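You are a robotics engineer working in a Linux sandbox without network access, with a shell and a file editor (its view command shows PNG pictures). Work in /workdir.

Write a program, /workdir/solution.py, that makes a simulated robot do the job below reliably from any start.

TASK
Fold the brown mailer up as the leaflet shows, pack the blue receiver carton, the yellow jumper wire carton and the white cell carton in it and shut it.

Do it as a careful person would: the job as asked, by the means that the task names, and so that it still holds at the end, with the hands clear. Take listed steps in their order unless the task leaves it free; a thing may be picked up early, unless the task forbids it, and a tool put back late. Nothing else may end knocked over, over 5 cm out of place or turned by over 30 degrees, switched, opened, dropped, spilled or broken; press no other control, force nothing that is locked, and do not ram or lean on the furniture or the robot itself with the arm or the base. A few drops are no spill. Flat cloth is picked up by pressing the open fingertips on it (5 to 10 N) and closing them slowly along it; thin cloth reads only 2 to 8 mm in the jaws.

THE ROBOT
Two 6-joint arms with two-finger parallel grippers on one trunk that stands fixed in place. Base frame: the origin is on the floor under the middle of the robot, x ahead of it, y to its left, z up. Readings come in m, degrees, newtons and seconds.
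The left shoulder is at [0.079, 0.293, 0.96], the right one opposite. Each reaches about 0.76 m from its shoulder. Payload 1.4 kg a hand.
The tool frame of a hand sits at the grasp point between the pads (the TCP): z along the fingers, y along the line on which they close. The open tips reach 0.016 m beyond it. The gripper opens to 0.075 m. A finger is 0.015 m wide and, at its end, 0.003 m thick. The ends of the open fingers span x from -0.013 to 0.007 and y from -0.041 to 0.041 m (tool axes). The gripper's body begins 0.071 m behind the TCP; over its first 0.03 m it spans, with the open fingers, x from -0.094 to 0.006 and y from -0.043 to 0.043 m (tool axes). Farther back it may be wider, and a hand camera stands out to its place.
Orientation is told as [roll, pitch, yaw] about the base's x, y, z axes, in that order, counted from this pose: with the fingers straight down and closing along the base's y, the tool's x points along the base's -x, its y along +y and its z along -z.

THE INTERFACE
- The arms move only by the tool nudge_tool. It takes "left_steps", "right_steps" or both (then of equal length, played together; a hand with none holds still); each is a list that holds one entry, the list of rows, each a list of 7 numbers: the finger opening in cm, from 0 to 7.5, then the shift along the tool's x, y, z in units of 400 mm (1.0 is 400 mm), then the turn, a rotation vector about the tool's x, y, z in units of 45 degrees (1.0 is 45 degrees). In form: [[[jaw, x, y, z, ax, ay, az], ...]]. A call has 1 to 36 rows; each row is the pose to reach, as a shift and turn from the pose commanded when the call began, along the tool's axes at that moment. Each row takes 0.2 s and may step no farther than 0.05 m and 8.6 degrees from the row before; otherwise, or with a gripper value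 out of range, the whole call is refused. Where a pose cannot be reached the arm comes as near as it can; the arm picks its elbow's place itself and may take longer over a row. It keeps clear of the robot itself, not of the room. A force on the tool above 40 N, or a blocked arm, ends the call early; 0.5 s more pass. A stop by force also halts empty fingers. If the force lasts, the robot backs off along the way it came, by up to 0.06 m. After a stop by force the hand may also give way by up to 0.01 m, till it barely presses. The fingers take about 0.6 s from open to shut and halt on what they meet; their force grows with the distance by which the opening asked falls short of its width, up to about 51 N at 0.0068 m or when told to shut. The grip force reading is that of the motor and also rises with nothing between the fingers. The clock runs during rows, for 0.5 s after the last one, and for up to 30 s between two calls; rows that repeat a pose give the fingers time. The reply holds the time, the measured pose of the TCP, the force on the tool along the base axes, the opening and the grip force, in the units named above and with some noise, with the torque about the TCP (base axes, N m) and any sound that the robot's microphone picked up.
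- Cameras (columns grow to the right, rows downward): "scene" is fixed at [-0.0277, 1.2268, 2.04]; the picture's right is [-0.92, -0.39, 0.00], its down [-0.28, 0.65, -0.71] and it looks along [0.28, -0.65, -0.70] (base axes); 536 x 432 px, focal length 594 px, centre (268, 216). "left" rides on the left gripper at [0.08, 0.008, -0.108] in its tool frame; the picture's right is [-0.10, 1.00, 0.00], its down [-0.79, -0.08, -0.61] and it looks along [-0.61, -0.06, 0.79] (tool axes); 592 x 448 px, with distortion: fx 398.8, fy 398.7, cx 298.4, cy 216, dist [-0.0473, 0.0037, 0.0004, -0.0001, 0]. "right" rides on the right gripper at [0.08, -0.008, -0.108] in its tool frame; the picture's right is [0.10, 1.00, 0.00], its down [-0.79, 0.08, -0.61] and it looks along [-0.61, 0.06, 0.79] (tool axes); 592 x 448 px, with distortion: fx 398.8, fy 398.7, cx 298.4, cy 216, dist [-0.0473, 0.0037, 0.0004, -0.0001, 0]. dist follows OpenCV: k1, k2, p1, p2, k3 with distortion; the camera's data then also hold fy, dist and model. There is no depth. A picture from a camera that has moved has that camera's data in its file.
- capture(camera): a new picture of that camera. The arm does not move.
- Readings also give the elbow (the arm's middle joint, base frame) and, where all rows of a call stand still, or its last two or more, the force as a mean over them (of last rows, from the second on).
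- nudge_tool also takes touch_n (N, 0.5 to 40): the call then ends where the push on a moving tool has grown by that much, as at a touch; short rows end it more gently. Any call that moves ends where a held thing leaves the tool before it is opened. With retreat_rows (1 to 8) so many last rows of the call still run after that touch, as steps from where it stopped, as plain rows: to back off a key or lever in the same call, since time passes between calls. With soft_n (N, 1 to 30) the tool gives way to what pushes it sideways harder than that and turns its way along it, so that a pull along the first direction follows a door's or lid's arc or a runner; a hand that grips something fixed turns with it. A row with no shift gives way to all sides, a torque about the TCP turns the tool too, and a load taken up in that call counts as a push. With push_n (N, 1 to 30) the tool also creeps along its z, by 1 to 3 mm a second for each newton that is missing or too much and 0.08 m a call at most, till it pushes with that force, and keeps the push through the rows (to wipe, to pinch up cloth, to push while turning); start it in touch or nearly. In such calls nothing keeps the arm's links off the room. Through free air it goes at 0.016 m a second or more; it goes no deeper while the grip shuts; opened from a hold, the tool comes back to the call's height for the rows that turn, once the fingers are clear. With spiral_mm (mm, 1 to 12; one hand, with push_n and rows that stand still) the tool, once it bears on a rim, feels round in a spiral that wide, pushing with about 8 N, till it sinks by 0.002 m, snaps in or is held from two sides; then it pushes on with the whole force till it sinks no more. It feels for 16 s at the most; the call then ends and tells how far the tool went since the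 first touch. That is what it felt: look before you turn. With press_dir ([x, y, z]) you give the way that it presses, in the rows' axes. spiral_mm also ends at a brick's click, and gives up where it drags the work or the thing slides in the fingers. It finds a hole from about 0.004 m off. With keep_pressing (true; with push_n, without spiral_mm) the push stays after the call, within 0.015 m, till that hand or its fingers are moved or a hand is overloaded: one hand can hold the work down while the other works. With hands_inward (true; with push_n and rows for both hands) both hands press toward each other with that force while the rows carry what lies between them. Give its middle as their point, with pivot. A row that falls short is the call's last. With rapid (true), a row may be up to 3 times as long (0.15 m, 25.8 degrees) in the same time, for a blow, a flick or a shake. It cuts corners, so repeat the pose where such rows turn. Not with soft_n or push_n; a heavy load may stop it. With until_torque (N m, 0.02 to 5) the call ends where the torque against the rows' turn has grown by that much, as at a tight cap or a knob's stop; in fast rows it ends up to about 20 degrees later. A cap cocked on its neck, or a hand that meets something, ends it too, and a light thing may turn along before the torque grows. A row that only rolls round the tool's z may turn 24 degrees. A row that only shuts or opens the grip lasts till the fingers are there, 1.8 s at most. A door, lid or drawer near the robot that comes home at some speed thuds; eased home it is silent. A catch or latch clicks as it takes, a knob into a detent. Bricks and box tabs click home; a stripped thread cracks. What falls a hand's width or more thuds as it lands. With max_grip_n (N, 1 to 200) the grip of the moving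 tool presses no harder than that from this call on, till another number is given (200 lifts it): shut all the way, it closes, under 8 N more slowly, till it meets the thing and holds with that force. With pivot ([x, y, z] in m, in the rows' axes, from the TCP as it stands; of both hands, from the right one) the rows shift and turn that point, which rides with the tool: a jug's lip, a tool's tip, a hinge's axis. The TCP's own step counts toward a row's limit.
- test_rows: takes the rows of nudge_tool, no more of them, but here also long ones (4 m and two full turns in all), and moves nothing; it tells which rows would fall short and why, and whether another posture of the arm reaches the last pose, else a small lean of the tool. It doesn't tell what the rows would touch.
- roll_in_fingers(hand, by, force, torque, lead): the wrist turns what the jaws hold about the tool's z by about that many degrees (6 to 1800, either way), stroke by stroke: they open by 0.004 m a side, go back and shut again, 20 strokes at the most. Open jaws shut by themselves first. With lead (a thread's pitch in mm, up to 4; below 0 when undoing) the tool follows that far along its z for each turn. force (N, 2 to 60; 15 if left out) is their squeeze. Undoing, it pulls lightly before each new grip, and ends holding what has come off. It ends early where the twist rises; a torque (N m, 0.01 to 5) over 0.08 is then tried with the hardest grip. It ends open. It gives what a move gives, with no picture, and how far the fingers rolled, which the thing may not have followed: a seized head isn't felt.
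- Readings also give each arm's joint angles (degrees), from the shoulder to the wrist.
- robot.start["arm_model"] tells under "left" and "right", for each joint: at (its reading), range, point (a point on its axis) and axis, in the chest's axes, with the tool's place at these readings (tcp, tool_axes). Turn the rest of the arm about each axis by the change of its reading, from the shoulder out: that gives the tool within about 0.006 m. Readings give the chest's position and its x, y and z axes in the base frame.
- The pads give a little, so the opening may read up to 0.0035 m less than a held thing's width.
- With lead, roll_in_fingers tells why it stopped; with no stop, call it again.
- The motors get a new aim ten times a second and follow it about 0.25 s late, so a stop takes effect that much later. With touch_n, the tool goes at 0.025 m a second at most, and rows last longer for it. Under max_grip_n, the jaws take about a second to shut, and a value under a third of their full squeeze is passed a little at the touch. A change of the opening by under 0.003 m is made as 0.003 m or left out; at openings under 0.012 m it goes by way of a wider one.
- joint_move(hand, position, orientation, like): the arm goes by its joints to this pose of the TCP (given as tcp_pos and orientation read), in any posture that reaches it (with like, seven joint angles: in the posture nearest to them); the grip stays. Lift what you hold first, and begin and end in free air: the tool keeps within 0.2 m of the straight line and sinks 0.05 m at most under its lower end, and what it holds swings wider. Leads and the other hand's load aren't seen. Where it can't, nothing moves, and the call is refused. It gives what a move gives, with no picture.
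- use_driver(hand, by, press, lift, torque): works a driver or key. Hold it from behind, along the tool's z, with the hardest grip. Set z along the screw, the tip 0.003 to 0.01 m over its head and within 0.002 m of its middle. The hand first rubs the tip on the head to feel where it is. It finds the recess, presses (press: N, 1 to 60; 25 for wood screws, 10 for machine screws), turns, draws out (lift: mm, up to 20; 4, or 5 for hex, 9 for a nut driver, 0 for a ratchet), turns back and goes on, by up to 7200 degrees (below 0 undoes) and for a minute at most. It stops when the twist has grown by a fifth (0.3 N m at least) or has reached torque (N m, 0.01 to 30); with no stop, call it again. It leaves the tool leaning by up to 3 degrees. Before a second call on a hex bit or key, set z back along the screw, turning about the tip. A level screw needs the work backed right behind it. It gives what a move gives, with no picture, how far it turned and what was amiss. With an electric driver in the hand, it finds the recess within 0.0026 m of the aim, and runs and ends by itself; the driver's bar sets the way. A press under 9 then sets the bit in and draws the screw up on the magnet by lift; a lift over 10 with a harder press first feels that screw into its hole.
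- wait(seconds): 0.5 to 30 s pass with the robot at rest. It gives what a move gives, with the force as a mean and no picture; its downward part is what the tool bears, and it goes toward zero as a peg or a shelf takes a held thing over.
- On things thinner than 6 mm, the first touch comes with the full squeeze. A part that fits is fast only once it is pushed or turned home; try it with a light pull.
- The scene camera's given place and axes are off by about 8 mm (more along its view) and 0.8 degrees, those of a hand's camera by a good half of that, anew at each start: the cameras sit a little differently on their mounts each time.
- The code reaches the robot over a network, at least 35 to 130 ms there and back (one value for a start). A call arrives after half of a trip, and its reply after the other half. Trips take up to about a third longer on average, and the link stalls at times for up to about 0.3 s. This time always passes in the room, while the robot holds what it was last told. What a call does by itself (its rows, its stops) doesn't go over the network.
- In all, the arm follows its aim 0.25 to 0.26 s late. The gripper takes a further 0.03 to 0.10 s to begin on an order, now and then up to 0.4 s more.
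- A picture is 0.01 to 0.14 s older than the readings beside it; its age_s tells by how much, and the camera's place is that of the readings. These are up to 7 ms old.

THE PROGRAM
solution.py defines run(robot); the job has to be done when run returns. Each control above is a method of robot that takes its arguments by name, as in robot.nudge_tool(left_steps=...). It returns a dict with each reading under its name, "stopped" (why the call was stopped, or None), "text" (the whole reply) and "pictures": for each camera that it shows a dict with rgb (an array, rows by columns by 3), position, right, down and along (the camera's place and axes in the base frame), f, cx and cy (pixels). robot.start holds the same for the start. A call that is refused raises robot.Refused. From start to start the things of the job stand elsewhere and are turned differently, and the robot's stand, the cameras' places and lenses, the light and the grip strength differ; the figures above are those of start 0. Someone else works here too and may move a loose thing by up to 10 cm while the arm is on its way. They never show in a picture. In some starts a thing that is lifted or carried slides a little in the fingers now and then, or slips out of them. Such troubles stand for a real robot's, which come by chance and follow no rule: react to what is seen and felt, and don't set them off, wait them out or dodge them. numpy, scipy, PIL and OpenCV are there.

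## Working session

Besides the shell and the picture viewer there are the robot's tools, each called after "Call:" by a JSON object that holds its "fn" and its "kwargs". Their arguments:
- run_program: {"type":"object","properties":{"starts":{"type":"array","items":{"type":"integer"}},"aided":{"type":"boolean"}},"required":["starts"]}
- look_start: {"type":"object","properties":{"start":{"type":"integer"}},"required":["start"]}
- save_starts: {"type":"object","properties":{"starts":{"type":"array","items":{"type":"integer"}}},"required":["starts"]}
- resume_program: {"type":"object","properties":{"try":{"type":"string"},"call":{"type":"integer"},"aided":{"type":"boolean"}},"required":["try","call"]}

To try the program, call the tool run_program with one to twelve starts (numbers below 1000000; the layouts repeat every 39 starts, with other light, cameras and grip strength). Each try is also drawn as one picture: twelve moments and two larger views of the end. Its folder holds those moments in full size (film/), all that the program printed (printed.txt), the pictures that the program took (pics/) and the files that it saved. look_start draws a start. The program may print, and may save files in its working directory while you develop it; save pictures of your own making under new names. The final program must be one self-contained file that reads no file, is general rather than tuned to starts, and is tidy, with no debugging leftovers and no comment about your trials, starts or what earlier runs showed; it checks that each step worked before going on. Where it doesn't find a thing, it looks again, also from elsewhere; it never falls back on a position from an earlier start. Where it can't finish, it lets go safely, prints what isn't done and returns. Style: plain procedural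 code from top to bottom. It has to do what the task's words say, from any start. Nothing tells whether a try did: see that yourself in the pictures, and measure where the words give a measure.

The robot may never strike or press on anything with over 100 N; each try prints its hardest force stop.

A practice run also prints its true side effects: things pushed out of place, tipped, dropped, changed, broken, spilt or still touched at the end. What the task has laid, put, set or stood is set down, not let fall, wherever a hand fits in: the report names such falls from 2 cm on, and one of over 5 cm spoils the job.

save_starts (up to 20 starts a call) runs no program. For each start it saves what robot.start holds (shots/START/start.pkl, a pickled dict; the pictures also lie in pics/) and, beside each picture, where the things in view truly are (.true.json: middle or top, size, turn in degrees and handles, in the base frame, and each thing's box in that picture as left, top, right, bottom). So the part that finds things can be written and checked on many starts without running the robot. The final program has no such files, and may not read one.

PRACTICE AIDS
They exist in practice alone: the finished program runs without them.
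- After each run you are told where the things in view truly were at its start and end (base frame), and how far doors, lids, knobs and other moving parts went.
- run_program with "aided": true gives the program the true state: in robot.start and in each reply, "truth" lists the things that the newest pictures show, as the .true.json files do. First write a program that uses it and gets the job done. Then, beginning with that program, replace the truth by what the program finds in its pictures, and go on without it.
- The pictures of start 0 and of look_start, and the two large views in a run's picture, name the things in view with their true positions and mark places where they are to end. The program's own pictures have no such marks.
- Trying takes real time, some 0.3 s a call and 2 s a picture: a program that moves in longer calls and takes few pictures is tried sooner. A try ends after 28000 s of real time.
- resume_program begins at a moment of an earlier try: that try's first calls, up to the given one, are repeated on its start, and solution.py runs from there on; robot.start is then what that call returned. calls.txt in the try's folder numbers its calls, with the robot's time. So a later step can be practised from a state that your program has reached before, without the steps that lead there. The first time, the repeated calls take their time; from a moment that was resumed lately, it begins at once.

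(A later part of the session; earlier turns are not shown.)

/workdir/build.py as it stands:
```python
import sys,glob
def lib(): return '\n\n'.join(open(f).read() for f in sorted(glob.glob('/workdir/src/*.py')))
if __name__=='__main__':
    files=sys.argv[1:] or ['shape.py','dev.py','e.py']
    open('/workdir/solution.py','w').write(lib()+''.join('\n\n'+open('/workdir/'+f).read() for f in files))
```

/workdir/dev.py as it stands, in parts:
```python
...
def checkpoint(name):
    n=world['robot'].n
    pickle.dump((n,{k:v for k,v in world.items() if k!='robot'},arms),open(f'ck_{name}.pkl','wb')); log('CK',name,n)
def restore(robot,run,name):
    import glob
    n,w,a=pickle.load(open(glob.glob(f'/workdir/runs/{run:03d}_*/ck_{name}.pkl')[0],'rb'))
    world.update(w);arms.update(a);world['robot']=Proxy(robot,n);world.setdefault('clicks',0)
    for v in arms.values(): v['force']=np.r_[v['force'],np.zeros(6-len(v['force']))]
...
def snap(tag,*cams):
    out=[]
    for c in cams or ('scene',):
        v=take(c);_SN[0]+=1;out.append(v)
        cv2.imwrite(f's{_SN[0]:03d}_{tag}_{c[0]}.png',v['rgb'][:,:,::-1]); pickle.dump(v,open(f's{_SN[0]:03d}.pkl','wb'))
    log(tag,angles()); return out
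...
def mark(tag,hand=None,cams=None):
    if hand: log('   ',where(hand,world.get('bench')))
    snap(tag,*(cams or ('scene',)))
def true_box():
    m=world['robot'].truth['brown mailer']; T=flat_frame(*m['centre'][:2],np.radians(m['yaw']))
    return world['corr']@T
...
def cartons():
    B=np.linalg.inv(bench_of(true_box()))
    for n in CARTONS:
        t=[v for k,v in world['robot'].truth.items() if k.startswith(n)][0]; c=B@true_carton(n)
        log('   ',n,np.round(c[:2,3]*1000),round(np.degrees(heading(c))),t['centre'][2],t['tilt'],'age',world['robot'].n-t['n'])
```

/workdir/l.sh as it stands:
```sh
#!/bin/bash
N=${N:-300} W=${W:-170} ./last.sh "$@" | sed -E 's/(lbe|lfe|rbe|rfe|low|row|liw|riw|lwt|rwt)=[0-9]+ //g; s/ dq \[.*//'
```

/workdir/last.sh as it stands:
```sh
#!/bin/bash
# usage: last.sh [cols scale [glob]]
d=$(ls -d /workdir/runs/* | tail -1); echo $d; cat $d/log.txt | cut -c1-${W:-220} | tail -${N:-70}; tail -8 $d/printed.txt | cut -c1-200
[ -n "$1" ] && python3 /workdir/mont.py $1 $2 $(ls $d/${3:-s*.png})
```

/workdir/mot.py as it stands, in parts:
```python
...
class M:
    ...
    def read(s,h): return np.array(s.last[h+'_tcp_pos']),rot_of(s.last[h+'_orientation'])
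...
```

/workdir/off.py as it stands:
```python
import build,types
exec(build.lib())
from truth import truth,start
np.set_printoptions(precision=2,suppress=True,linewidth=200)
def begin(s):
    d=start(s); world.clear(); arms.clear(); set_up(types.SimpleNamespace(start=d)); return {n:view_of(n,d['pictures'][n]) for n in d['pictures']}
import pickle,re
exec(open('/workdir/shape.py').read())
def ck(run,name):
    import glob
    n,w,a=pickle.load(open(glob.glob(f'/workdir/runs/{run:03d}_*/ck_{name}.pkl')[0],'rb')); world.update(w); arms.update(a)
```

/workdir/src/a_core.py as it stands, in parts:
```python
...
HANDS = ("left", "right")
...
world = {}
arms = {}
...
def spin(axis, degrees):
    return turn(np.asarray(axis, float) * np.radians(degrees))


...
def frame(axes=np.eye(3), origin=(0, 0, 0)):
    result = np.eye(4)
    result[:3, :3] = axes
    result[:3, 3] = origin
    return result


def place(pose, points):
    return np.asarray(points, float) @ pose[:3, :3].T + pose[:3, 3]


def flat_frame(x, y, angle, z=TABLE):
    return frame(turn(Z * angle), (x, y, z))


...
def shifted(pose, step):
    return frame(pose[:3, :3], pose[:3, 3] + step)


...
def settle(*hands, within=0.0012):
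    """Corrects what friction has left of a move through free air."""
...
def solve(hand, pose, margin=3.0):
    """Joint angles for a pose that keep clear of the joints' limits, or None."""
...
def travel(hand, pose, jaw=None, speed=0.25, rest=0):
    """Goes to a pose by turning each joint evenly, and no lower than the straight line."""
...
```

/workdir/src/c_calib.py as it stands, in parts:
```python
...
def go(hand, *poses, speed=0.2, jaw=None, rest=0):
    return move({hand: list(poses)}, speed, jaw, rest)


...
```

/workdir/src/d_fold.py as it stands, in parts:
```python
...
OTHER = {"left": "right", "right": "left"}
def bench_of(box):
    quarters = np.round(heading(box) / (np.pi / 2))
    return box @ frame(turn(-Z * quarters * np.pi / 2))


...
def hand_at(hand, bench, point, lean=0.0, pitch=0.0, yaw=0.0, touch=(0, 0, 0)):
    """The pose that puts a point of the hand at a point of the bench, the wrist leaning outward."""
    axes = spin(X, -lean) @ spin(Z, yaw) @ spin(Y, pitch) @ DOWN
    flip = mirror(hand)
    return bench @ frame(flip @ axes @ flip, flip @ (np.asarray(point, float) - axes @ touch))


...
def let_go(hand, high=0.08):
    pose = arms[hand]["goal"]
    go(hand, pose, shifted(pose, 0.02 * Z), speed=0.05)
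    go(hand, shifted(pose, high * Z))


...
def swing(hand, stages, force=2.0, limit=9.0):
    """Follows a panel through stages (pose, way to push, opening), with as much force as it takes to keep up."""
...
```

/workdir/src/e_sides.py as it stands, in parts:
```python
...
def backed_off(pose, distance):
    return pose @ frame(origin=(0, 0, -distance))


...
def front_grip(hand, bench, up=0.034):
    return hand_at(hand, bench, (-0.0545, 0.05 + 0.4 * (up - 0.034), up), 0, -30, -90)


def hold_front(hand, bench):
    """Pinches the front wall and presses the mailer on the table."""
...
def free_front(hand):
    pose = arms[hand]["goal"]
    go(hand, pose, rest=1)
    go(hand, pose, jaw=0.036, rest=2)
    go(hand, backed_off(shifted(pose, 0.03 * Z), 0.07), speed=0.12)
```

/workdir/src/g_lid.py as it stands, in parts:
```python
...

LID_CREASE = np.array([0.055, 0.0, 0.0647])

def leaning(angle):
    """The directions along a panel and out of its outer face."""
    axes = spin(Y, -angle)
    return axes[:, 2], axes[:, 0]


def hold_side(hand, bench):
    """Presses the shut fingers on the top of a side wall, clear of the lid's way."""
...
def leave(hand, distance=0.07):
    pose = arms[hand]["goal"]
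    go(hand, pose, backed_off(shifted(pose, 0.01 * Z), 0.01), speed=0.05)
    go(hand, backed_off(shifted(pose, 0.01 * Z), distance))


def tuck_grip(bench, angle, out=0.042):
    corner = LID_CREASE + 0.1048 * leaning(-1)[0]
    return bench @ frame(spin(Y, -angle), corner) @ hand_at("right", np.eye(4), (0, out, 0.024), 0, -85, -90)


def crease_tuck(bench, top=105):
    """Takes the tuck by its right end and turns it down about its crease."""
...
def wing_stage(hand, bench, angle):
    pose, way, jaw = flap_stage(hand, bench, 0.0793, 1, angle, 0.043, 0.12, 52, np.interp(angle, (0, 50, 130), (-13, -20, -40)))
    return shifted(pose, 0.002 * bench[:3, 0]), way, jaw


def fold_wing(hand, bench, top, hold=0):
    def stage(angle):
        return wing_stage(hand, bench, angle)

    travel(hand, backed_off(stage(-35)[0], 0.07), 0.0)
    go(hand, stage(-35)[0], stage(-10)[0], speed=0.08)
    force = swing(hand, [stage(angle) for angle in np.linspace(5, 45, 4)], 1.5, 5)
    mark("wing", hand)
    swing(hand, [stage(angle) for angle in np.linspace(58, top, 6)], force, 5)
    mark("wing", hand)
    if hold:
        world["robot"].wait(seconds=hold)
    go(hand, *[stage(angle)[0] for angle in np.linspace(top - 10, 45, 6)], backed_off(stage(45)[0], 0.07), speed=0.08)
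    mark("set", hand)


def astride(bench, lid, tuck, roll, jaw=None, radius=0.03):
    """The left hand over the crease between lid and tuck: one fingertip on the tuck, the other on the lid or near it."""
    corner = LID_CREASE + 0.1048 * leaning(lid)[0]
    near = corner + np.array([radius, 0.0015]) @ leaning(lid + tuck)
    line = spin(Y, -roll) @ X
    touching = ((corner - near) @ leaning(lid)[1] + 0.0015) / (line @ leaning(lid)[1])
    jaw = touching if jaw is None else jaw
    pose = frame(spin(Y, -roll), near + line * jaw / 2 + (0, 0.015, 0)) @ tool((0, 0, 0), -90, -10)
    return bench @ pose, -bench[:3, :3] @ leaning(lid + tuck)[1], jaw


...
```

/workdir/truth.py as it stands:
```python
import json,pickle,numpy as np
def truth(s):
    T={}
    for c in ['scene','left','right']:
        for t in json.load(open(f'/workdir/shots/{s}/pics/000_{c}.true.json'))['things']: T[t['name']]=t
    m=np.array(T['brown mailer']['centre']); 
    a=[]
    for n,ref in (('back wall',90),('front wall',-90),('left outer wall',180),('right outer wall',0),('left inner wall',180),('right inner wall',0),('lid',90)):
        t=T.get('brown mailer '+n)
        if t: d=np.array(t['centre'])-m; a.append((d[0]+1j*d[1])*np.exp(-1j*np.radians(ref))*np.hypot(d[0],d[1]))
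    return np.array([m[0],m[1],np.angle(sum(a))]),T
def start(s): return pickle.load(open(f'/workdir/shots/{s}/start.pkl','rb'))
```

View /workdir/v/a.png

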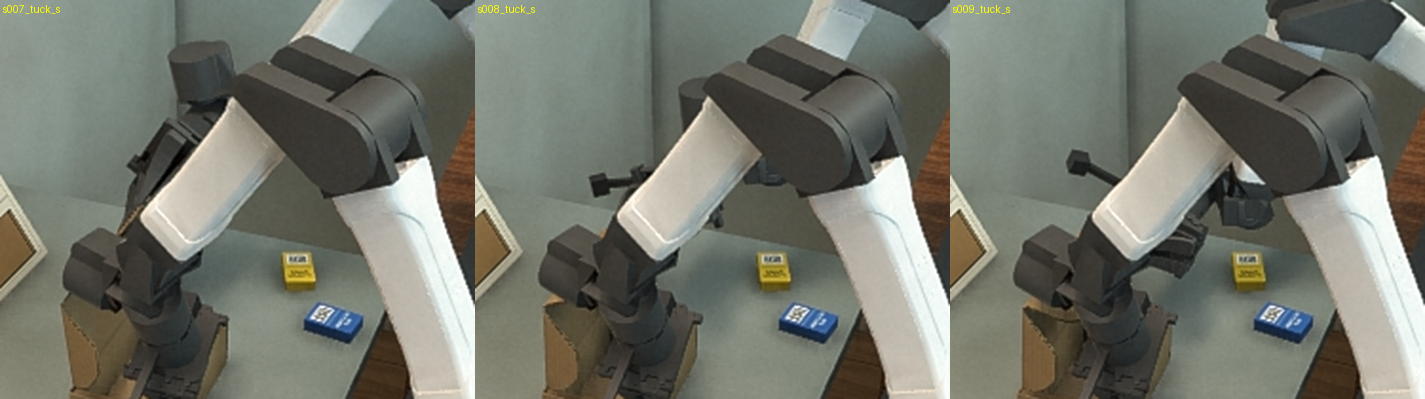

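```bash
cd /workdir
python3 - <<'E'
s=open('/workdir/src/g_lid.py').read()
a=s.index('def astride')
s=s[:a]+'''def across_lid(hand, bench, point, roll):
    """A hand whose jaws close along the line ahead, its wrist rolled toward the robot."""
    return bench @ frame(spin(Y, -roll), point) @ hand_at(hand, np.eye(4), (0, 0.015, 0), 0, -10, -90)


def astride(hand, bench, lid, tuck, jaw=None, radius=0.03):
    """One fingertip on the tuck and the other on the lid or, with a wider opening, near it."""
    corner = LID_CREASE + 0.1048 * leaning(lid)[0]
    near = corner + np.array([radius, 0.0015]) @ leaning(lid + tuck)
    roll = max(lid + tuck / 2 - 90, 10 - lid / 3, 0)
    line = spin(Y, -roll) @ X
    if jaw is None:
        jaw = ((corner - near) @ leaning(lid)[1] + 0.0015) / (line @ leaning(lid)[1])
    return across_lid(hand, bench, near + line * jaw / 2, roll), -Z, jaw


def on_lid(hand, bench, lid, jaw, roll=0.0, radius=0.075):
    """The far fingertip on the lid."""
    far = LID_CREASE + np.array([radius, 0.0015]) @ leaning(lid)
    return across_lid(hand, bench, far - spin(Y, -roll) @ X * jaw / 2, roll), -Z, jaw


def shut_lid(hand, bench):
    first = astride(hand, bench, 0, 50, 0.05)[0]
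    travel(hand, shifted(first, 0.05 * Z), 0.05)
    go(hand, shifted(first, 0.01 * Z), rest=1)
    settle(hand)
    force = 1.0
    for lid, tuck, jaw in ((2, 62, 0.05), (6, 75, 0.05), (12, 85, 0.05), (20, 90, 0.05), (28, 92, 0.05), (35, 95, None),
                           (42, 105, None), (49, 114, None), (56, 118, None), (63, 118, None)):
        force = swing(hand, [astride(hand, bench, lid, tuck, jaw)], force, 9)
        mark("l%d" % lid, hand)
    checkpoint("entered")
    for lid, jaw, roll in ((66, 0.04, 25), (70, 0.05, 15), (77, 0.05, 5), (84, 0.05, 0), (90, 0.05, 0)):
        force = swing(hand, [on_lid(hand, bench, lid, jaw, roll)], force, 12)
        mark("l%d" % lid, hand)
    go(hand, (on_lid(hand, bench, 90, 0.05)[0], -12 * Z), rest=2)
    mark("pressed", hand)
    world["robot"].wait(seconds=30)
    let_go(hand)
    mark("shut", hand)
'''
open('/workdir/src/g_lid.py','w').write(s)
E
cat > e.py <<'E'
def side_park(h,bench): travel(h,hand_at(h,bench,(0.0,0.22,0.15),50,-15),0.0)
def run(robot):
    restore(robot,50,'wings'); snap('x'); bench=world['bench']=bench_of(true_box())
    travel('left',hand_at('left',bench,(-0.06,0.2,0.16),30,-25),0.0)
    hold_side('left',bench); mark('hold','left'); bench=world['bench']=bench_of(true_box())
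    travel('right',hand_at('right',bench,(-0.02,0.18,0.25),0,-30,-60),0.05); checkpoint('held')
    shut_lid('right',bench)
E
python3 build.py
```

```text
(no output)
```

Call:
{"fn": "resume_program", "kwargs": {"try": "050_start2", "call": 510, "aided": true}}

```text
start 2: the program crashed; ended at 831 s after 10 calls; force stops 0; side effects: spares box left roll is still touched; picture: runs/051_start2/film.png
truly, at the start (base frame, m): brown mailer middle [0.432, 0.118, 0.741], turned -93.0 degrees; blue receiver carton middle [0.301, -0.089, 0.748], turned 82.0 degrees; brown mailer inside top [0.436, 0.118, 0.743], turned -93.0 degrees; yellow jumper wire carton middle [0.376, -0.183, 0.748], turned 23.0 degrees; white cell carton middle [0.542, -0.108, 0.749], turned 130.0 degrees; brown mailer front wall middle [0.347, 0.122, 0.741], turned to 0.0 degrees (shut 90.0, open 0.0); brown mailer right inner wall middle [0.423, -0.073, 0.741], turned to 0.0 degrees (shut 90.0, open 0.0); brown mailer left front ear middle [0.354, 0.233, 0.741], turned to -0.0 degrees (shut 90.0, open 0.0); brown mailer right front ear middle [0.343, 0.011, 0.741], turned to -0.0 degrees (shut 90.0, open 0.0); brown mailer right wall top middle [0.424, -0.039, 0.741], turned to 0.0 degrees (shut 90.0, open 0.0); brown mailer left outer wall middle [0.438, 0.24, 0.741], turned to -0.0 degrees (shut 90.0, open 0.0); brown mailer right outer wall middle [0.426, -0.004, 0.741], turned to -0.0 degrees (shut 90.0, open 0.0); brown mailer left wall top middle [0.44, 0.275, 0.741], turned to 0.0 degrees (shut 90.0, open 0.0); brown mailer back wall middle [0.518, 0.114, 0.741], turned to -0.0 degrees (shut 90.0, open 0.0); brown mailer left inner wall middle [0.442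, 0.309, 0.741], turned to 0.0 degrees (shut 90.0, open 0.0); brown mailer right back ear middle [0.511, 0.003, 0.741], turned to 0.0 degrees (shut 90.0, open 0.0)
truly, at the end (base frame, m): brown mailer middle [0.456, 0.113, 0.741], turned -88.0 degrees; blue receiver carton middle [0.301, -0.089, 0.748], turned 82.0 degrees; brown mailer inside top [0.46, 0.113, 0.743], turned -88.0 degrees; yellow jumper wire carton middle [0.376, -0.183, 0.748], turned 23.0 degrees; brown mailer left wall top middle [0.454, 0.2, 0.805], turned to 78.5 degrees (shut 90.0, open 0.0); brown mailer left front ear middle [0.423, 0.199, 0.772], turned to 90.0 degrees (shut 90.0, open 0.0); brown mailer left outer wall middle [0.454, 0.204, 0.773], turned to 90.4 degrees (shut 90.0, open 0.0); brown mailer left inner wall middle [0.454, 0.197, 0.775], turned to 100.8 degrees (shut 90.0, open 0.0); brown mailer left lid wing middle [0.485, 0.205, 0.857], turned to 61.2 degrees (shut 90.0, open 0.0); brown mailer left back ear middle [0.483, 0.201, 0.771], turned to 90.0 degrees (shut 90.0, open 0.0); brown mailer front wall middle [0.402, 0.111, 0.773], turned to 89.5 degrees (shut 90.0, open 0.0); brown mailer lid middle [0.508, 0.115, 0.857], turned to 1.0 degrees (shut 90.0, open 0.0); brown mailer back wall middle [0.51, 0.115, 0.773], turned to 90.7 degrees (shut 90.0, open 0.0); brown mailer tuck flap middle [0.484, 0.114, 0.926], turned to 51.4 degrees (shut 90.0, open 0.0); brown mailer right lid wing middle [0.49, 0.024, 0.857], turned to 63.8 degrees (shut 90.0, open 0.0); brown mailer right wall top middle [0.459, 0.025, 0.805], turned to 82.8 degrees (shut 90.0, open 0.0)
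truly, parts that move: brown mailer front wall turns from 90 (shut) to 0 (open) degrees: 0 at the start, 0 to 91.2 on the way, 89.5 at the end; brown mailer right inner wall turns from 90 (shut) to 0 (open) degrees: 0 at the start, 0 to 97.3 on the way, 96.5 at the end; brown mailer left front ear turns from 90 (shut) to 0 (open) degrees: -0 at the start, -0 to 90 on the way, 90 at the end; brown mailer right front ear turns from 90 (shut) to 0 (open) degrees: -0 at the start, -0 to -0 on the way, -0 at the end; brown mailer right wall top turns from 90 (shut) to 0 (open) degrees: 0 at the start, 0 to 82.8 on the way, 82.8 at the end; brown mailer left outer wall turns from 90 (shut) to 0 (open) degrees: -0 at the start, -0 to 90.4 on the way, 90.4 at the end; brown mailer right outer wall turns from 90 (shut) to 0 (open) degrees: -0 at the start, -0 to 89.6 on the way, 89.6 at the end; brown mailer left wall top turns from 90 (shut) to 0 (open) degrees: 0 at the start, 0 to 79.1 on the way, 78.5 at the end
Traceback (most recent call last):
  File "solution.py", line 1220, in run
    shut_lid('right',bench)
    ~~~~~~~~^^^^^^^^^^^^^^^
  File "solution.py", line 1035, in shut_lid
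    travel(hand, shifted(first, 0.05 * Z), 0.05)
    ~~~~~~^^^^^^^^^^^^^^^^^^^^^^^^^^^^^^^^^^^^^^
  File "solution.py", line 319, in travel
    raise Unfinished("a place is out of the arm's reach")
<run_path>.Unfinished: a place is out of the arm's reach
```

```bash
cd /workdir && ./l.sh | grep -v '^    r at' | tail -68
```

```text
/workdir/runs/051_start2
x fw=90 llwg=61 ld=1 rlwg=64 tf=51 | [0.455, 0.115, 0.741] -88.0 t0
    l at [-36.8  87.2  66.9] goal [-35.   88.5  66. ]
hold bw=91 fw=90 llwg=61 ld=1 rlwg=64 tf=51 | [0.456, 0.113, 0.741] -88.0 t0
CK held 520
    shut_lid('right',bench)
    ~~~~~~~~^^^^^^^^^^^^^^^
  File "solution.py", line 1035, in shut_lid
    travel(hand, shifted(first, 0.05 * Z), 0.05)
    ~~~~~~^^^^^^^^^^^^^^^^^^^^^^^^^^^^^^^^^^^^^^
  File "solution.py", line 319, in travel
    raise Unfinished("a place is out of the arm's reach")
<run_path>.Unfinished: a place is out of the arm's reach
```

```bash
cd /workdir && python3 - <<'E'
s=open('/workdir/src/g_lid.py').read()
s=s.replace('hand_at(hand, np.eye(4), (0, 0.015, 0), 0, -10, -90)','hand_at(hand, np.eye(4), (0, 0.005, 0), 0, PITCH, -90, (0.005, 0, 0))')
s=s.replace('LID_CREASE = ','PITCH = -35\nLID_CREASE = ')
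open('/workdir/src/g_lid.py','w').write(s)
E
cat >> off.py <<'E'
def marg(hand,P):
    q=solve(hand,P,0)
    if q is None: return '  -  '
    m=np.degrees(np.minimum(q-arms[hand]['range'][:,0],arms[hand]['range'][:,1]-q)); return '%2.0f J%d'%(m.min(),m.argmin()+1)
BOXED={'front':89,'back':89}
for s in '+-': BOXED.update({'front ear'+s:90,'back ear'+s:90,'outer'+s:90,'top'+s:80,'inner'+s:100})
E
cat > o1.py <<'E'
import off
from off import *
ck(51,'held')
for bx in (0.42,0.455):
  box=flat_frame(bx,0.12,-np.pi/2); bench=bench_of(box)
  for hand in HANDS:
    for p in (-10,-25,-35,-45):
        off.PITCH=p
        P=[shifted(astride(hand,bench,0,50,0.05)[0],0.03*Z)]+[astride(hand,bench,*a)[0] for a in ((2,62,0.05),(20,90,0.05),(35,95),(49,114),(63,118))]+[on_lid(hand,bench,90,0.05)[0]]
        print(bx,hand,p,[marg(hand,x) for x in P])
box=flat_frame(0.44,0.12,-np.pi/2); bench=bench_of(box)
for r in (0.024,0.032):
  for out in (0.042,0.052):
    for gam in (-85,-75):
      corner = LID_CREASE + 0.1048 * leaning(-1)[0]
      print(r,out,gam,[near('right',bench @ frame(spin(Y, -a), corner) @ hand_at("right", np.eye(4), (0, out, r), 0, gam, -90),0.003,box,dict(BOXED,tuck=a,**{'wing+':62})) for a in (85,100)])
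E
python3 o1.py
```

```text
0.42 left -10 ['16 J4', '25 J4', '27 J4', '30 J4', '57 J4', '42 J3', '47 J4']
0.42 left -25 ['25 J4', '33 J4', '35 J4', '38 J4', '54 J3', '33 J3', '55 J6']
0.42 left -35 ['30 J4', '38 J4', '40 J4', '43 J4', '49 J3', '29 J3', '51 J6']
0.42 left -45 ['35 J4', '43 J4', '45 J4', '44 J5', '46 J3', '27 J3', '45 J5']
0.42 right -10 ['  -  ', '  -  ', '  -  ', '  -  ', '28 J4', '55 J4', '12 J4']
0.42 right -25 ['  -  ', '  -  ', '  -  ', '24 J4', '55 J4', '75 J6', '46 J4']
0.42 right -35 ['  -  ', '31 J4', '38 J4', '44 J4', '70 J4', '70 J3', '62 J4']
0.42 right -45 ['41 J4', '50 J4', '56 J4', '57 J5', '68 J5', '61 J3', '58 J5']
0.455 left -10 [' 9 J4', '19 J4', '22 J4', '25 J4', '54 J4', '49 J3', '43 J4']
0.455 left -25 ['20 J4', '29 J4', '31 J4', '34 J4', '52 J6', '40 J3', '52 J4']
0.455 left -35 ['25 J4', '34 J4', '36 J4', '39 J4', '48 J6', '37 J3', '49 J6']
0.455 left -45 ['30 J4', '38 J4', '40 J4', '43 J4', '45 J6', '35 J3', '44 J5']
0.455 right -10 ['  -  ', '  -  ', '  -  ', '  -  ', '  -  ', '53 J4', '  -  ']
0.455 right -25 ['  -  ', '  -  ', '  -  ', '  -  ', '50 J4', '72 J6', '39 J4']
0.455 right -35 ['  -  ', '  -  ', '27 J4', '35 J4', '65 J4', '70 J6', '56 J4']
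0.455 right -45 ['  -  ', '41 J3', '48 J4', '54 J4', '66 J5', '68 J3', '57 J5']
0.024 0.042 -85 ['tuck:-1(f-28) wing+:0(f+48)', 'tuck:-1(f-28) wing+:-1(f+64) J4 margin 7']
0.024 0.042 -75 ['tuck:-1(f-24) wing+:2(f+56) J4 margin 12', 'tuck:-1(f-24) wing+:-1(f+52) J4 margin 1']
0.024 0.052 -85 ['tuck:-1(f-20) wing+:4(f+40)', 'tuck:-1(f-20) wing+:-1(f+40) J4 margin 6']
0.024 0.052 -75 ['tuck:-1(f-24) wing+:6(f+48) J4 margin 11', 'UNREACHABLE']
0.032 0.042 -85 ['tuck:-1(f-20) wing+:1(f+56)', 'tuck:-1(f-20) wing+:-1(f+52) J4 margin 6']
0.032 0.042 -75 ['tuck:-1(f-20) wing+:3(f+64) J4 margin 11', 'UNREACHABLE']
0.032 0.052 -85 ['tuck:-1(f-16) wing+:6(f+48) J4 margin 11', 'tuck:-1(f-16) wing+:-1(f+44) J4 margin 5']
0.032 0.052 -75 ['tuck:-1(f-16) wing+:8(f+52) J4 margin 10', 'UNREACHABLE']
```

```bash
cd /workdir && sed -i 's/^PITCH = -35/PITCH = -20/' src/g_lid.py && cat > e.py <<'E'
def run(robot):
    restore(robot,50,'wings'); snap('x'); bench=world['bench']=bench_of(true_box())
    travel('left',hand_at('left',bench,(-0.06,0.15,0.24),0,-25,-90),0.05)
    travel('right',hand_at('right',bench,(-0.06,0.2,0.16),30,-25),0.0)
    hold_side('right',bench); mark('hold','right'); bench=world['bench']=bench_of(true_box()); checkpoint('held')
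    shut_lid('left',bench)
E
python3 build.py
```

```text
(no output)
```

Call:
{"fn": "resume_program", "kwargs": {"try": "050_start2", "call": 510, "aided": true}}

```text
start 2: the program crashed; ended at 849 s after 35 calls; force stops 0; side effects: spares box lid is still touched; spares box flap is still touched; spares box right roll is still touched; picture: runs/052_start2/film.png
truly, at the start (base frame, m): brown mailer middle [0.432, 0.118, 0.741], turned -93.0 degrees; blue receiver carton middle [0.301, -0.089, 0.748], turned 82.0 degrees; brown mailer inside top [0.436, 0.118, 0.743], turned -93.0 degrees; yellow jumper wire carton middle [0.376, -0.183, 0.748], turned 23.0 degrees; white cell carton middle [0.542, -0.108, 0.749], turned 130.0 degrees; brown mailer front wall middle [0.347, 0.122, 0.741], turned to 0.0 degrees (shut 90.0, open 0.0); brown mailer right inner wall middle [0.423, -0.073, 0.741], turned to 0.0 degrees (shut 90.0, open 0.0); brown mailer left front ear middle [0.354, 0.233, 0.741], turned to -0.0 degrees (shut 90.0, open 0.0); brown mailer right front ear middle [0.343, 0.011, 0.741], turned to -0.0 degrees (shut 90.0, open 0.0); brown mailer right wall top middle [0.424, -0.039, 0.741], turned to 0.0 degrees (shut 90.0, open 0.0); brown mailer left outer wall middle [0.438, 0.24, 0.741], turned to -0.0 degrees (shut 90.0, open 0.0); brown mailer right outer wall middle [0.426, -0.004, 0.741], turned to -0.0 degrees (shut 90.0, open 0.0); brown mailer left wall top middle [0.44, 0.275, 0.741], turned to 0.0 degrees (shut 90.0, open 0.0); brown mailer back wall middle [0.518, 0.114, 0.741], turned to -0.0 degrees (shut 90.0, open 0.0); brown mailer left inner wall middle [0.442, 0.309, 0.741], turned to 0.0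 degrees (shut 90.0, open 0.0); brown mailer right back ear middle [0.511, 0.003, 0.741], turned to 0.0 degrees (shut 90.0, open 0.0)
truly, at the end (base frame, m): brown mailer middle [0.45, 0.118, 0.742], turned -85.0 degrees; blue receiver carton middle [0.301, -0.089, 0.748], turned 82.0 degrees; brown mailer inside top [0.454, 0.118, 0.743], turned -85.0 degrees; yellow jumper wire carton middle [0.376, -0.183, 0.748], turned 23.0 degrees; white cell carton middle [0.542, -0.108, 0.749], turned 130.0 degrees; brown mailer tuck flap middle [0.458, 0.119, 0.875], turned to 145.5 degrees (shut 90.0, open 0.0); brown mailer lid middle [0.483, 0.121, 0.854], turned to 20.0 degrees (shut 90.0, open 0.0); brown mailer right wall top middle [0.457, 0.031, 0.805], turned to 91.4 degrees (shut 90.0, open 0.0); brown mailer right front ear middle [0.427, 0.028, 0.772], turned to 89.5 degrees (shut 90.0, open 0.0); brown mailer right lid wing middle [0.472, 0.029, 0.846], turned to 62.2 degrees (shut 90.0, open 0.0); brown mailer right outer wall middle [0.458, 0.027, 0.773], turned to 89.8 degrees (shut 90.0, open 0.0); brown mailer right inner wall middle [0.457, 0.034, 0.773], turned to 88.4 degrees (shut 90.0, open 0.0); brown mailer right back ear middle [0.487, 0.033, 0.771], turned to 89.5 degrees (shut 90.0, open 0.0); brown mailer left lid wing middle [0.458, 0.212, 0.847], turned to 54.0 degrees (shut 90.0, open 0.0); brown mailer left wall top middle [0.442, 0.205, 0.805], turned to 83.9 degrees (shut 90.0, open 0.0); brown mailer front wall middle [0.396, 0.113, 0.773], turned to 89.6 degrees (shut 90.0, open 0.0)
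truly, parts that move: brown mailer front wall turns from 90 (shut) to 0 (open) degrees: 0 at the start, 0 to 89.6 on the way, 89.6 at the end; brown mailer right inner wall turns from 90 (shut) to 0 (open) degrees: 0 at the start, 0 to 96.5 on the way, 88.4 at the end; brown mailer left front ear turns from 90 (shut) to 0 (open) degrees: -0 at the start, -0 to -0 on the way, -0 at the end; brown mailer right front ear turns from 90 (shut) to 0 (open) degrees: -0 at the start, -0 to 89.6 on the way, 89.5 at the end; brown mailer right wall top turns from 90 (shut) to 0 (open) degrees: 0 at the start, 0 to 92 on the way, 91.4 at the end; brown mailer left outer wall turns from 90 (shut) to 0 (open) degrees: -0 at the start, -0 to 89.7 on the way, 89.7 at the end; brown mailer right outer wall turns from 90 (shut) to 0 (open) degrees: -0 at the start, -0 to 90.1 on the way, 89.8 at the end; brown mailer left wall top turns from 90 (shut) to 0 (open) degrees: 0 at the start, 0 to 84.5 on the way, 83.9 at the end
Traceback (most recent call last):
  File "solution.py", line 1220, in run
    shut_lid('left',bench)
    ~~~~~~~~^^^^^^^^^^^^^^
  File "solution.py", line 1042, in shut_lid
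    force = swing(hand, [astride(hand, bench, lid, tuck, jaw)], force, 9)
  File "solution.py", line 750, in swing
    go(hand, (pose, force * along), speed=0.06, jaw=jaw, rest=1)
    ~~^^^^^^^^^^^^^^^^^^^^^^^^^^^^^^^^^^^^^^^^^^^^^^^^^^^^^^^^^^
  File "solution.py", line 576, in go
    return move({hand: list(poses)}, speed, jaw, rest)
  File "solution.py", line 1195, in move
    if not ok and not o: raise Unfinished('stopped')
                         ^^^^^^^^^^^^^^^^^^^^^^^^^^^
<run_path>.Unfinished: stopped
```

```bash
cd /workdir && ./l.sh | grep -v '^    l at' | tail -68
```

```text
/workdir/runs/052_start2
x fw=90 llwg=61 ld=1 rlwg=64 tf=51 | [0.455, 0.115, 0.741] -88.0 t0
    r at [-35.9 -91.7  65.3] goal [-35.  -88.5  66. ]
hold bw=91 fw=90 llwg=61 ld=1 rlwg=64 tf=51 | [0.455, 0.115, 0.741] -88.0 t0
CK held 521
    f=1.0 lag=0.6 [ 48.   1. 190.] [ 49.   0. 190.]
l2 bw=91 fw=90 llwg=61 ld=3 rlwg=64 tf=64 | [0.455, 0.116, 0.741] -88.0 t0
    f=1.1 lag=3.2 [ 41.   1. 183.] [ 39.   0. 180.]
l6 bw=91 fw=90 llwg=61 ld=6 rlwg=64 tf=71 | [0.455, 0.116, 0.741] -88.0 t0
    f=1.7 lag=3.3 [ 29.   1. 173.] [ 28.   0. 169.]
l12 bw=91 fw=90 llwg=61 ld=11 rlwg=64 tf=82 | [0.455, 0.116, 0.741] -88.0 t0
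    f=2.3 lag=5.1 [ 20.   1. 163.] [ 15.   0. 157.]
l20 bw=91 fw=90 llwg=61 ld=16 rlwg=64 tf=90 | [0.455, 0.116, 0.741] -88.0 t0
    f=3.4 lag=-0.6 [ 10.  -0. 145.] [  4.   0. 146.]
l28 fw=90 llwg=60 ld=16 rlwg=64 tf=107 | [0.455, 0.116, 0.741] -88.0 t0
    f=3.2 lag=7.9 [  7.  -0. 142.] [-10.   0. 134.]
l35 fw=90 llwg=59 ld=17 rlwg=64 tf=116 | [0.454, 0.116, 0.741] -88.0 t0
    f=5.1 lag=13.0 [  7.   0. 134.] [-13.   0. 121.]
l42 fw=90 llwg=58 ld=18 rlwg=64 tf=125 | [0.454, 0.116, 0.741] -88.0 t0
    f=8.1 lag=14.6 [  6.   0. 126.] [-18.   0. 112.]
l49 fw=90 llwg=56 ld=19 rlwg=63 tf=138 | [0.454, 0.116, 0.741] -87.0 t0
  ! 544 stopped in row 2 (left hand): the held thing left the tool; the commanded pose is now the measured one stopped in row 2 (left hand): the held thing left the tool;
    go(hand, (pose, force * along), speed=0.06, jaw=jaw, rest=1)
    ~~^^^^^^^^^^^^^^^^^^^^^^^^^^^^^^^^^^^^^^^^^^^^^^^^^^^^^^^^^^
  File "solution.py", line 576, in go
    return move({hand: list(poses)}, speed, jaw, rest)
  File "solution.py", line 1195, in move
    if not ok and not o: raise Unfinished('stopped')
                         ^^^^^^^^^^^^^^^^^^^^^^^^^^^
<run_path>.Unfinished: stopped
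```

```bash
cd /workdir
python3 - <<'E'
s=open('/workdir/src/g_lid.py').read()
s=s.replace('def tuck_grip(bench, angle, out=0.042):','def tuck_grip(bench, angle, out=0.048):').replace('(0, out, 0.024), 0, -85, -90)','(0, out, 0.028), 0, -85, -90)').replace('top=105','top=95')
s=s.replace("""np.linspace(top - 10, 45, 6)], backed_off(stage(45)[0], 0.07)""","""np.linspace(top - 10, 60, 6)], backed_off(stage(60)[0], 0.07)""")
s=s.replace("np.linspace(58, top, 6)","np.linspace(58, top, 8)")
open('/workdir/src/g_lid.py','w').write(s)
E
cat > e.py <<'E'
def side_park(h,bench): travel(h,hand_at(h,bench,(0.0,0.22,0.15),50,-15),0.0)
def look():
    snap('x'); world['bench']=bench_of(true_box()); return world['bench']
def run(robot):
    restore(robot,47,'folded'); bench=world['bench']
    for h in ('right','left'):
        hold_front(OTHER[h],bench); bench=look()
        side_park(h,bench); fold_wing(h,bench,148,20)
        free_front(OTHER[h]); side_park(OTHER[h],bench); bench=look()
    checkpoint('wings')
    travel('left',hand_at('left',bench,(-0.06,0.2,0.16),30,-25),0.0)
    hold_side('left',bench); bench=look()
    crease_tuck(bench); leave('left')
    travel('left',hand_at('left',bench,(-0.06,0.15,0.24),0,-25,-90),0.05)
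    travel('right',hand_at('right',bench,(-0.06,0.2,0.16),30,-25),0.0); bench=look()
    hold_side('right',bench); bench=look(); checkpoint('held')
    shut_lid('left',bench)
E
python3 build.py
```

```text
(no output)
```

Call:
{"fn": "resume_program", "kwargs": {"try": "047_start2", "call": 432, "aided": true}}

```text
start 2: the program ran to its end; ended at 957 s after 146 calls; force stops 0; side effects: spares box lid is still touched; spares box flap is still touched; picture: runs/053_start2/film.png
truly, at the start (base frame, m): brown mailer middle [0.432, 0.118, 0.741], turned -93.0 degrees; blue receiver carton middle [0.301, -0.089, 0.748], turned 82.0 degrees; brown mailer inside top [0.436, 0.118, 0.743], turned -93.0 degrees; yellow jumper wire carton middle [0.376, -0.183, 0.748], turned 23.0 degrees; white cell carton middle [0.542, -0.108, 0.749], turned 130.0 degrees; brown mailer front wall middle [0.347, 0.122, 0.741], turned to 0.0 degrees (shut 90.0, open 0.0); brown mailer right inner wall middle [0.423, -0.073, 0.741], turned to 0.0 degrees (shut 90.0, open 0.0); brown mailer left front ear middle [0.354, 0.233, 0.741], turned to -0.0 degrees (shut 90.0, open 0.0); brown mailer right front ear middle [0.343, 0.011, 0.741], turned to -0.0 degrees (shut 90.0, open 0.0); brown mailer right wall top middle [0.424, -0.039, 0.741], turned to 0.0 degrees (shut 90.0, open 0.0); brown mailer left outer wall middle [0.438, 0.24, 0.741], turned to -0.0 degrees (shut 90.0, open 0.0); brown mailer right outer wall middle [0.426, -0.004, 0.741], turned to -0.0 degrees (shut 90.0, open 0.0); brown mailer left wall top middle [0.44, 0.275, 0.741], turned to 0.0 degrees (shut 90.0, open 0.0); brown mailer back wall middle [0.518, 0.114, 0.741], turned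 to -0.0 degrees (shut 90.0, open 0.0); brown mailer left inner wall middle [0.442, 0.309, 0.741], turned to 0.0 degrees (shut 90.0, open 0.0); brown mailer right back ear middle [0.511, 0.003, 0.741], turned to 0.0 degrees (shut 90.0, open 0.0)
truly, at the end (base frame, m): brown mailer middle [0.376, 0.108, 0.805], turned -88.0 degrees; blue receiver carton middle [0.301, -0.089, 0.748], turned 82.0 degrees; brown mailer inside top [0.38, 0.108, 0.806], turned -88.0 degrees; yellow jumper wire carton middle [0.376, -0.183, 0.748], turned 23.0 degrees; white cell carton middle [0.542, -0.108, 0.749], turned 130.0 degrees; brown mailer lid middle [0.442, 0.115, 0.912], turned to 5.1 degrees (shut 90.0, open 0.0); brown mailer tuck flap middle [0.42, 0.116, 0.954], turned to 113.5 degrees (shut 90.0, open 0.0); brown mailer left lid wing middle [0.417, 0.197, 0.909], turned to 82.3 degrees (shut 90.0, open 0.0); brown mailer back wall middle [0.434, 0.11, 0.829], turned to 89.5 degrees (shut 90.0, open 0.0); brown mailer right outer wall middle [0.383, 0.018, 0.841], turned to 89.6 degrees (shut 90.0, open 0.0); brown mailer right inner wall middle [0.383, 0.026, 0.842], turned to 91.5 degrees (shut 90.0, open 0.0); brown mailer left wall top middle [0.383, 0.199, 0.864], turned to 78.5 degrees (shut 90.0, open 0.0); brown mailer right lid wing middle [0.423, 0.028, 0.918], turned to 73.4 degrees (shut 90.0, open 0.0); brown mailer left inner wall middle [0.378, 0.193, 0.834], turned to 100.8 degrees (shut 90.0, open 0.0); brown mailer right wall top middle [0.387, 0.023, 0.872], turned to 87.8 degrees (shut 90.0, open 0.0); brown mailer front wall middle [0.327, 0.108, 0.844], turned to 89.6 degrees (shut 90.0, open 0.0)
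truly, parts that move: brown mailer front wall turns from 90 (shut) to 0 (open) degrees: 0 at the start, 0 to 91 on the way, 89.6 at the end; brown mailer right inner wall turns from 90 (shut) to 0 (open) degrees: 0 at the start, 0 to 97.3 on the way, 91.5 at the end; brown mailer left front ear turns from 90 (shut) to 0 (open) degrees: -0 at the start, -0 to 90 on the way, 89.9 at the end; brown mailer right front ear turns from 90 (shut) to 0 (open) degrees: -0 at the start, -0 to -0 on the way, -0 at the end; brown mailer right wall top turns from 90 (shut) to 0 (open) degrees: 0 at the start, 0 to 88.7 on the way, 87.8 at the end; brown mailer left outer wall turns from 90 (shut) to 0 (open) degrees: -0 at the start, -0 to 90.4 on the way, 89.7 at the end; brown mailer right outer wall turns from 90 (shut) to 0 (open) degrees: -0 at the start, -0 to 89.6 on the way, 89.6 at the end; brown mailer left wall top turns from 90 (shut) to 0 (open) degrees: 0 at the start, 0 to 79.1 on the way, 78.5 at the end
```

```bash
cd /workdir && ./l.sh | grep -v '^    [lr] at' | awk '/CK held/{p=1} p||!/  f=/' | tail -68
```

```text
/workdir/runs/053_start2
front 0.0024
x bw=89 fw=90 llwg=15 | [0.446, 0.121, 0.742] -89.0 t0
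wing bw=91 fw=91 llwg=15 rlwg=24 | [0.446, 0.121, 0.742] -89.0 t1
wing fw=90 ld=-3 rlwg=126 | [0.447, 0.122, 0.741] -88.0 t0
set bw=89 fw=90 llwg=15 ld=-1 rlwg=75 | [0.447, 0.123, 0.742] -88.0 t0
x bw=89 fw=90 llwg=15 ld=-1 rlwg=75 | [0.447, 0.123, 0.741] -88.0 t0
front 0.0024
x bw=90 fw=90 llwg=15 rlwg=75 | [0.454, 0.12, 0.742] -88.0 t1
wing bw=91 fw=91 llwg=30 rlwg=75 | [0.454, 0.12, 0.743] -88.0 t1
wing fw=89 llwg=137 ld=-5 | [0.455, 0.119, 0.742] -89.0 t0
set bw=89 fw=89 llwg=82 ld=-2 rlwg=75 | [0.456, 0.119, 0.742] -89.0 t0
x bw=89 fw=89 llwg=82 ld=-1 rlwg=75 | [0.456, 0.119, 0.741] -89.0 t0
CK wings 500
x bw=89 fw=89 llwg=82 ld=-1 rlwg=75 | [0.456, 0.119, 0.741] -89.0 t0
0.0021
tuck bw=89 fw=89 llwg=82 ld=5 rlwg=75 tf=26 | [0.459, 0.119, 0.742] -87.0 t0
tuck bw=90 fw=89 llwg=82 ld=5 rlwg=75 tf=57 | [0.46, 0.12, 0.742] -87.0 t0
tuck bw=90 fw=89 llwg=82 ld=6 rlwg=75 tf=88 | [0.46, 0.12, 0.742] -86.0 t0
creased bw=90 fw=89 llwg=82 ld=2 rlwg=75 tf=45 | [0.459, 0.119, 0.741] -87.0 t0
x fw=89 llwg=82 ld=2 rlwg=75 tf=45 | [0.459, 0.119, 0.741] -87.0 t0
x bw=90 fw=90 llwg=82 ld=1 rlwg=75 tf=45 | [0.459, 0.119, 0.741] -87.0 t0
CK held 537
    f=1.0 lag=2.3 [ 50.   2. 192.] [ 49.   0. 190.]
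l2 bw=91 fw=90 llwg=82 ld=5 rlwg=75 tf=52 | [0.459, 0.119, 0.741] -87.0 t0
    f=1.4 lag=4.4 [ 40.   2. 185.] [ 39.   0. 180.]
l6 bw=91 fw=90 llwg=82 ld=9 rlwg=75 tf=62 | [0.459, 0.119, 0.741] -87.0 t0
    f=2.2 lag=5.0 [ 29.   2. 174.] [ 28.   0. 169.]
l12 bw=91 fw=90 llwg=82 ld=14 rlwg=75 tf=74 | [0.459, 0.119, 0.741] -87.0 t0
    f=3.1 lag=9.9 [ 23.   2. 167.] [ 15.   0. 157.]
l20 bw=91 fw=90 llwg=82 ld=17 rlwg=75 tf=80 | [0.459, 0.119, 0.741] -87.0 t0
    f=5.2 lag=-10.0 [  5.   1. 136.] [  4.   0. 146.]
l28 bw=91 fw=90 llwg=82 ld=17 rlwg=75 tf=112 | [0.46, 0.119, 0.741] -87.0 t0
    f=3.0 lag=-0.3 [ -7.   2. 134.] [-10.   0. 134.]
l35 bw=91 fw=90 llwg=82 ld=17 rlwg=74 tf=126 | [0.441, 0.119, 0.741] -87.0 t0
    f=2.9 lag=8.4 [ -7.   3. 130.] [-13.   0. 121.]
l42 bw=91 fw=90 llwg=82 ld=18 rlwg=74 tf=130 | [0.441, 0.119, 0.741] -87.0 t0
    f=4.8 lag=8.2 [ -8.   2. 120.] [-18.   0. 112.]
l49 bw=91 fw=90 llwg=82 ld=18 rlwg=74 tf=144 | [0.438, 0.119, 0.741] -87.0 t0
    f=6.3 lag=-7.6 [-32.   7.  95.] [-22.   0. 102.]
l56 bw=91 fw=90 llwg=82 ld=17 rlwg=74 tf=148 | [0.403, 0.12, 0.742] -87.0 t0
    f=5.1 lag=-1.4 [-28.   8.  91.] [-26.   0.  93.]
l63 bw=91 fw=90 llwg=82 ld=19 rlwg=74 tf=154 | [0.397, 0.12, 0.742] -87.0 t0
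CK entered 562
    f=5.0 lag=-3.2 [-36.   7.  86.] [-32.   0.  90.]
l66 bw=91 fw=90 llwg=82 ld=19 rlwg=74 tf=139 | [0.399, 0.117, 0.741] -88.0 t0
    f=4.4 lag=1.9 [-37.   6.  89.] [-40.   0.  87.]
l70 bw=91 fw=90 llwg=82 ld=10 rlwg=74 tf=113 | [0.399, 0.116, 0.741] -88.0 t0
    f=4.8 lag=8.7 [-28.   5.  91.] [-43.   0.  83.]
l77 bw=91 fw=90 llwg=82 ld=8 rlwg=73 tf=113 | [0.399, 0.116, 0.746] -88.0 t5
    f=7.0 lag=14.1 [-17.   5.  90.] [-44.   0.  76.]
l84 bw=91 fw=90 llwg=82 ld=12 rlwg=73 tf=114 | [0.401, 0.116, 0.753] -88.0 t12
    f=10.9 lag=18.4 [-10.   2.  86.] [-45.   0.  68.]
l90 bw=91 fw=90 llwg=82 ld=19 rlwg=73 tf=116 | [0.402, 0.116, 0.758] -88.0 t18
pressed bw=90 fw=90 llwg=82 ld=19 rlwg=73 tf=117 | [0.402, 0.116, 0.759] -88.0 t19
shut bw=90 fw=90 llwg=82 ld=5 rlwg=73 tf=114 | [0.377, 0.107, 0.805] -88.0 t9
```

```bash
cd /workdir
python3 - <<'E'
s=open('/workdir/src/g_lid.py').read()
s=s.replace("""    swing(hand, [stage(angle) for angle in np.linspace(58, top, 8)], force, 5)
    mark("wing", hand)
""","""    force = swing(hand, [stage(angle) for angle in np.linspace(58, 140, 7)], force, 5)
    for angle in np.linspace(140, top, 4)[1:]:
        force = swing(hand, [stage(angle)], force, 6)
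        mark("wing%d" % angle, hand)
""")
s=s.replace("np.interp(angle, (0, 50, 130), (-13, -20, -40)))","np.interp(angle, (0, 50, 130, 160), (-13, -20, -40, -50)))")
open('/workdir/src/g_lid.py','w').write(s)
E
cat > o1.py <<'E'
from off import *
ck(51,'held')
box=flat_frame(0.45,0.12,-np.pi/2); bench=bench_of(box)
for h,s in (('right','+'),('left','-')):
  for a in (130,145,160,170): 
    P=wing_stage(h,bench,a)[0]; print(h,a,np.round(place(np.linalg.inv(bench),P[:3,3])*1000),near(h,P,0,box,dict(BOXED,**{'wing'+s:a}),other=front_grip(OTHER[h],bench)))
E
python3 o1.py; sed -i 's/fold_wing(h,bench,148,20)/fold_wing(h,bench,167,20)/' e.py; python3 build.py
```

```text
right 130 [ 19. -57. 120.] wing+:4(f+0)
right 145 [ 25. -48. 120.] wing+:4(f+0)
right 160 [ 34. -42. 120.] wing+:4(f+0)
right 170 [ 40. -38. 120.] lid:11(f-0) wing+:4(f+0)
left 130 [ 19.  57. 120.] wing-:4(f-0)
left 145 [ 25.  48. 120.] wing-:4(f-0)
left 160 [ 34.  42. 120.] wing-:4(f-0)
left 170 [ 40.  38. 120.] lid:11(f+0) wing-:4(f-0)
```

Call:
{"fn": "resume_program", "kwargs": {"try": "047_start2", "call": 432, "aided": true}}

```text
start 2: the program ran to its end; ended at 963 s after 155 calls; force stops 0; side effects: spares box right roll is still touched; picture: runs/054_start2/film.png
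truly, at the start (base frame, m): brown mailer middle [0.432, 0.118, 0.741], turned -93.0 degrees; blue receiver carton middle [0.301, -0.089, 0.748], turned 82.0 degrees; brown mailer inside top [0.436, 0.118, 0.743], turned -93.0 degrees; yellow jumper wire carton middle [0.376, -0.183, 0.748], turned 23.0 degrees; white cell carton middle [0.542, -0.108, 0.749], turned 130.0 degrees; brown mailer front wall middle [0.347, 0.122, 0.741], turned to 0.0 degrees (shut 90.0, open 0.0); brown mailer right inner wall middle [0.423, -0.073, 0.741], turned to 0.0 degrees (shut 90.0, open 0.0); brown mailer left front ear middle [0.354, 0.233, 0.741], turned to -0.0 degrees (shut 90.0, open 0.0); brown mailer right front ear middle [0.343, 0.011, 0.741], turned to -0.0 degrees (shut 90.0, open 0.0); brown mailer right wall top middle [0.424, -0.039, 0.741], turned to 0.0 degrees (shut 90.0, open 0.0); brown mailer left outer wall middle [0.438, 0.24, 0.741], turned to -0.0 degrees (shut 90.0, open 0.0); brown mailer right outer wall middle [0.426, -0.004, 0.741], turned to -0.0 degrees (shut 90.0, open 0.0); brown mailer left wall top middle [0.44, 0.275, 0.741], turned to 0.0 degrees (shut 90.0, open 0.0); brown mailer back wall middle [0.518, 0.114, 0.741], turned to -0.0 degrees (shut 90.0, open 0.0); brown mailer left inner wall middle [0.442, 0.309, 0.741], turned to 0.0 degrees (shut 90.0, open 0.0); brown mailer right back ear middle [0.511, 0.003, 0.741], turned to 0.0 degrees (shut 90.0, open 0.0)
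truly, at the end (base frame, m): brown mailer middle [0.47, 0.111, 0.741], turned -97.0 degrees; blue receiver carton middle [0.301, -0.089, 0.748], turned 82.0 degrees; brown mailer inside top [0.474, 0.11, 0.743], turned -97.0 degrees; yellow jumper wire carton middle [0.376, -0.183, 0.748], turned 23.0 degrees; white cell carton middle [0.542, -0.108, 0.749], turned 130.0 degrees; brown mailer right lid wing middle [0.457, 0.032, 0.815], turned to 88.6 degrees (shut 90.0, open 0.0); brown mailer right wall top middle [0.46, 0.024, 0.805], turned to 82.3 degrees (shut 90.0, open 0.0); brown mailer tuck flap middle [0.409, 0.118, 0.863], turned to 35.5 degrees (shut 90.0, open 0.0); brown mailer right front ear middle [0.43, 0.028, 0.771], turned to 89.6 degrees (shut 90.0, open 0.0); brown mailer right outer wall middle [0.459, 0.021, 0.773], turned to 90.0 degrees (shut 90.0, open 0.0); brown mailer right inner wall middle [0.46, 0.028, 0.774], turned to 97.0 degrees (shut 90.0, open 0.0); brown mailer lid middle [0.48, 0.11, 0.834], turned to 54.8 degrees (shut 90.0, open 0.0); brown mailer front wall middle [0.417, 0.117, 0.773], turned to 90.8 degrees (shut 90.0, open 0.0); brown mailer left lid wing middle [0.476, 0.187, 0.815], turned to 97.9 degrees (shut 90.0, open 0.0); brown mailer left wall top middle [0.481, 0.198, 0.805], turned to 78.6 degrees (shut 90.0, open 0.0); brown mailer back wall middle [0.523, 0.104, 0.773], turned to 91.0 degrees (shut 90.0, open 0.0)
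truly, parts that move: brown mailer front wall turns from 90 (shut) to 0 (open) degrees: 0 at the start, 0 to 91.2 on the way, 90.8 at the end; brown mailer right inner wall turns from 90 (shut) to 0 (open) degrees: 0 at the start, 0 to 97.3 on the way, 97 at the end; brown mailer left front ear turns from 90 (shut) to 0 (open) degrees: -0 at the start, -0 to 90 on the way, 89.9 at the end; brown mailer right front ear turns from 90 (shut) to 0 (open) degrees: -0 at the start, -0 to 89.6 on the way, 89.6 at the end; brown mailer right wall top turns from 90 (shut) to 0 (open) degrees: 0 at the start, 0 to 82.3 on the way, 82.3 at the end; brown mailer left outer wall turns from 90 (shut) to 0 (open) degrees: -0 at the start, -0 to 90.4 on the way, 89.7 at the end; brown mailer right outer wall turns from 90 (shut) to 0 (open) degrees: -0 at the start, -0 to 90 on the way, 90 at the end; brown mailer left wall top turns from 90 (shut) to 0 (open) degrees: 0 at the start, 0 to 79.1 on the way, 78.6 at the end
```

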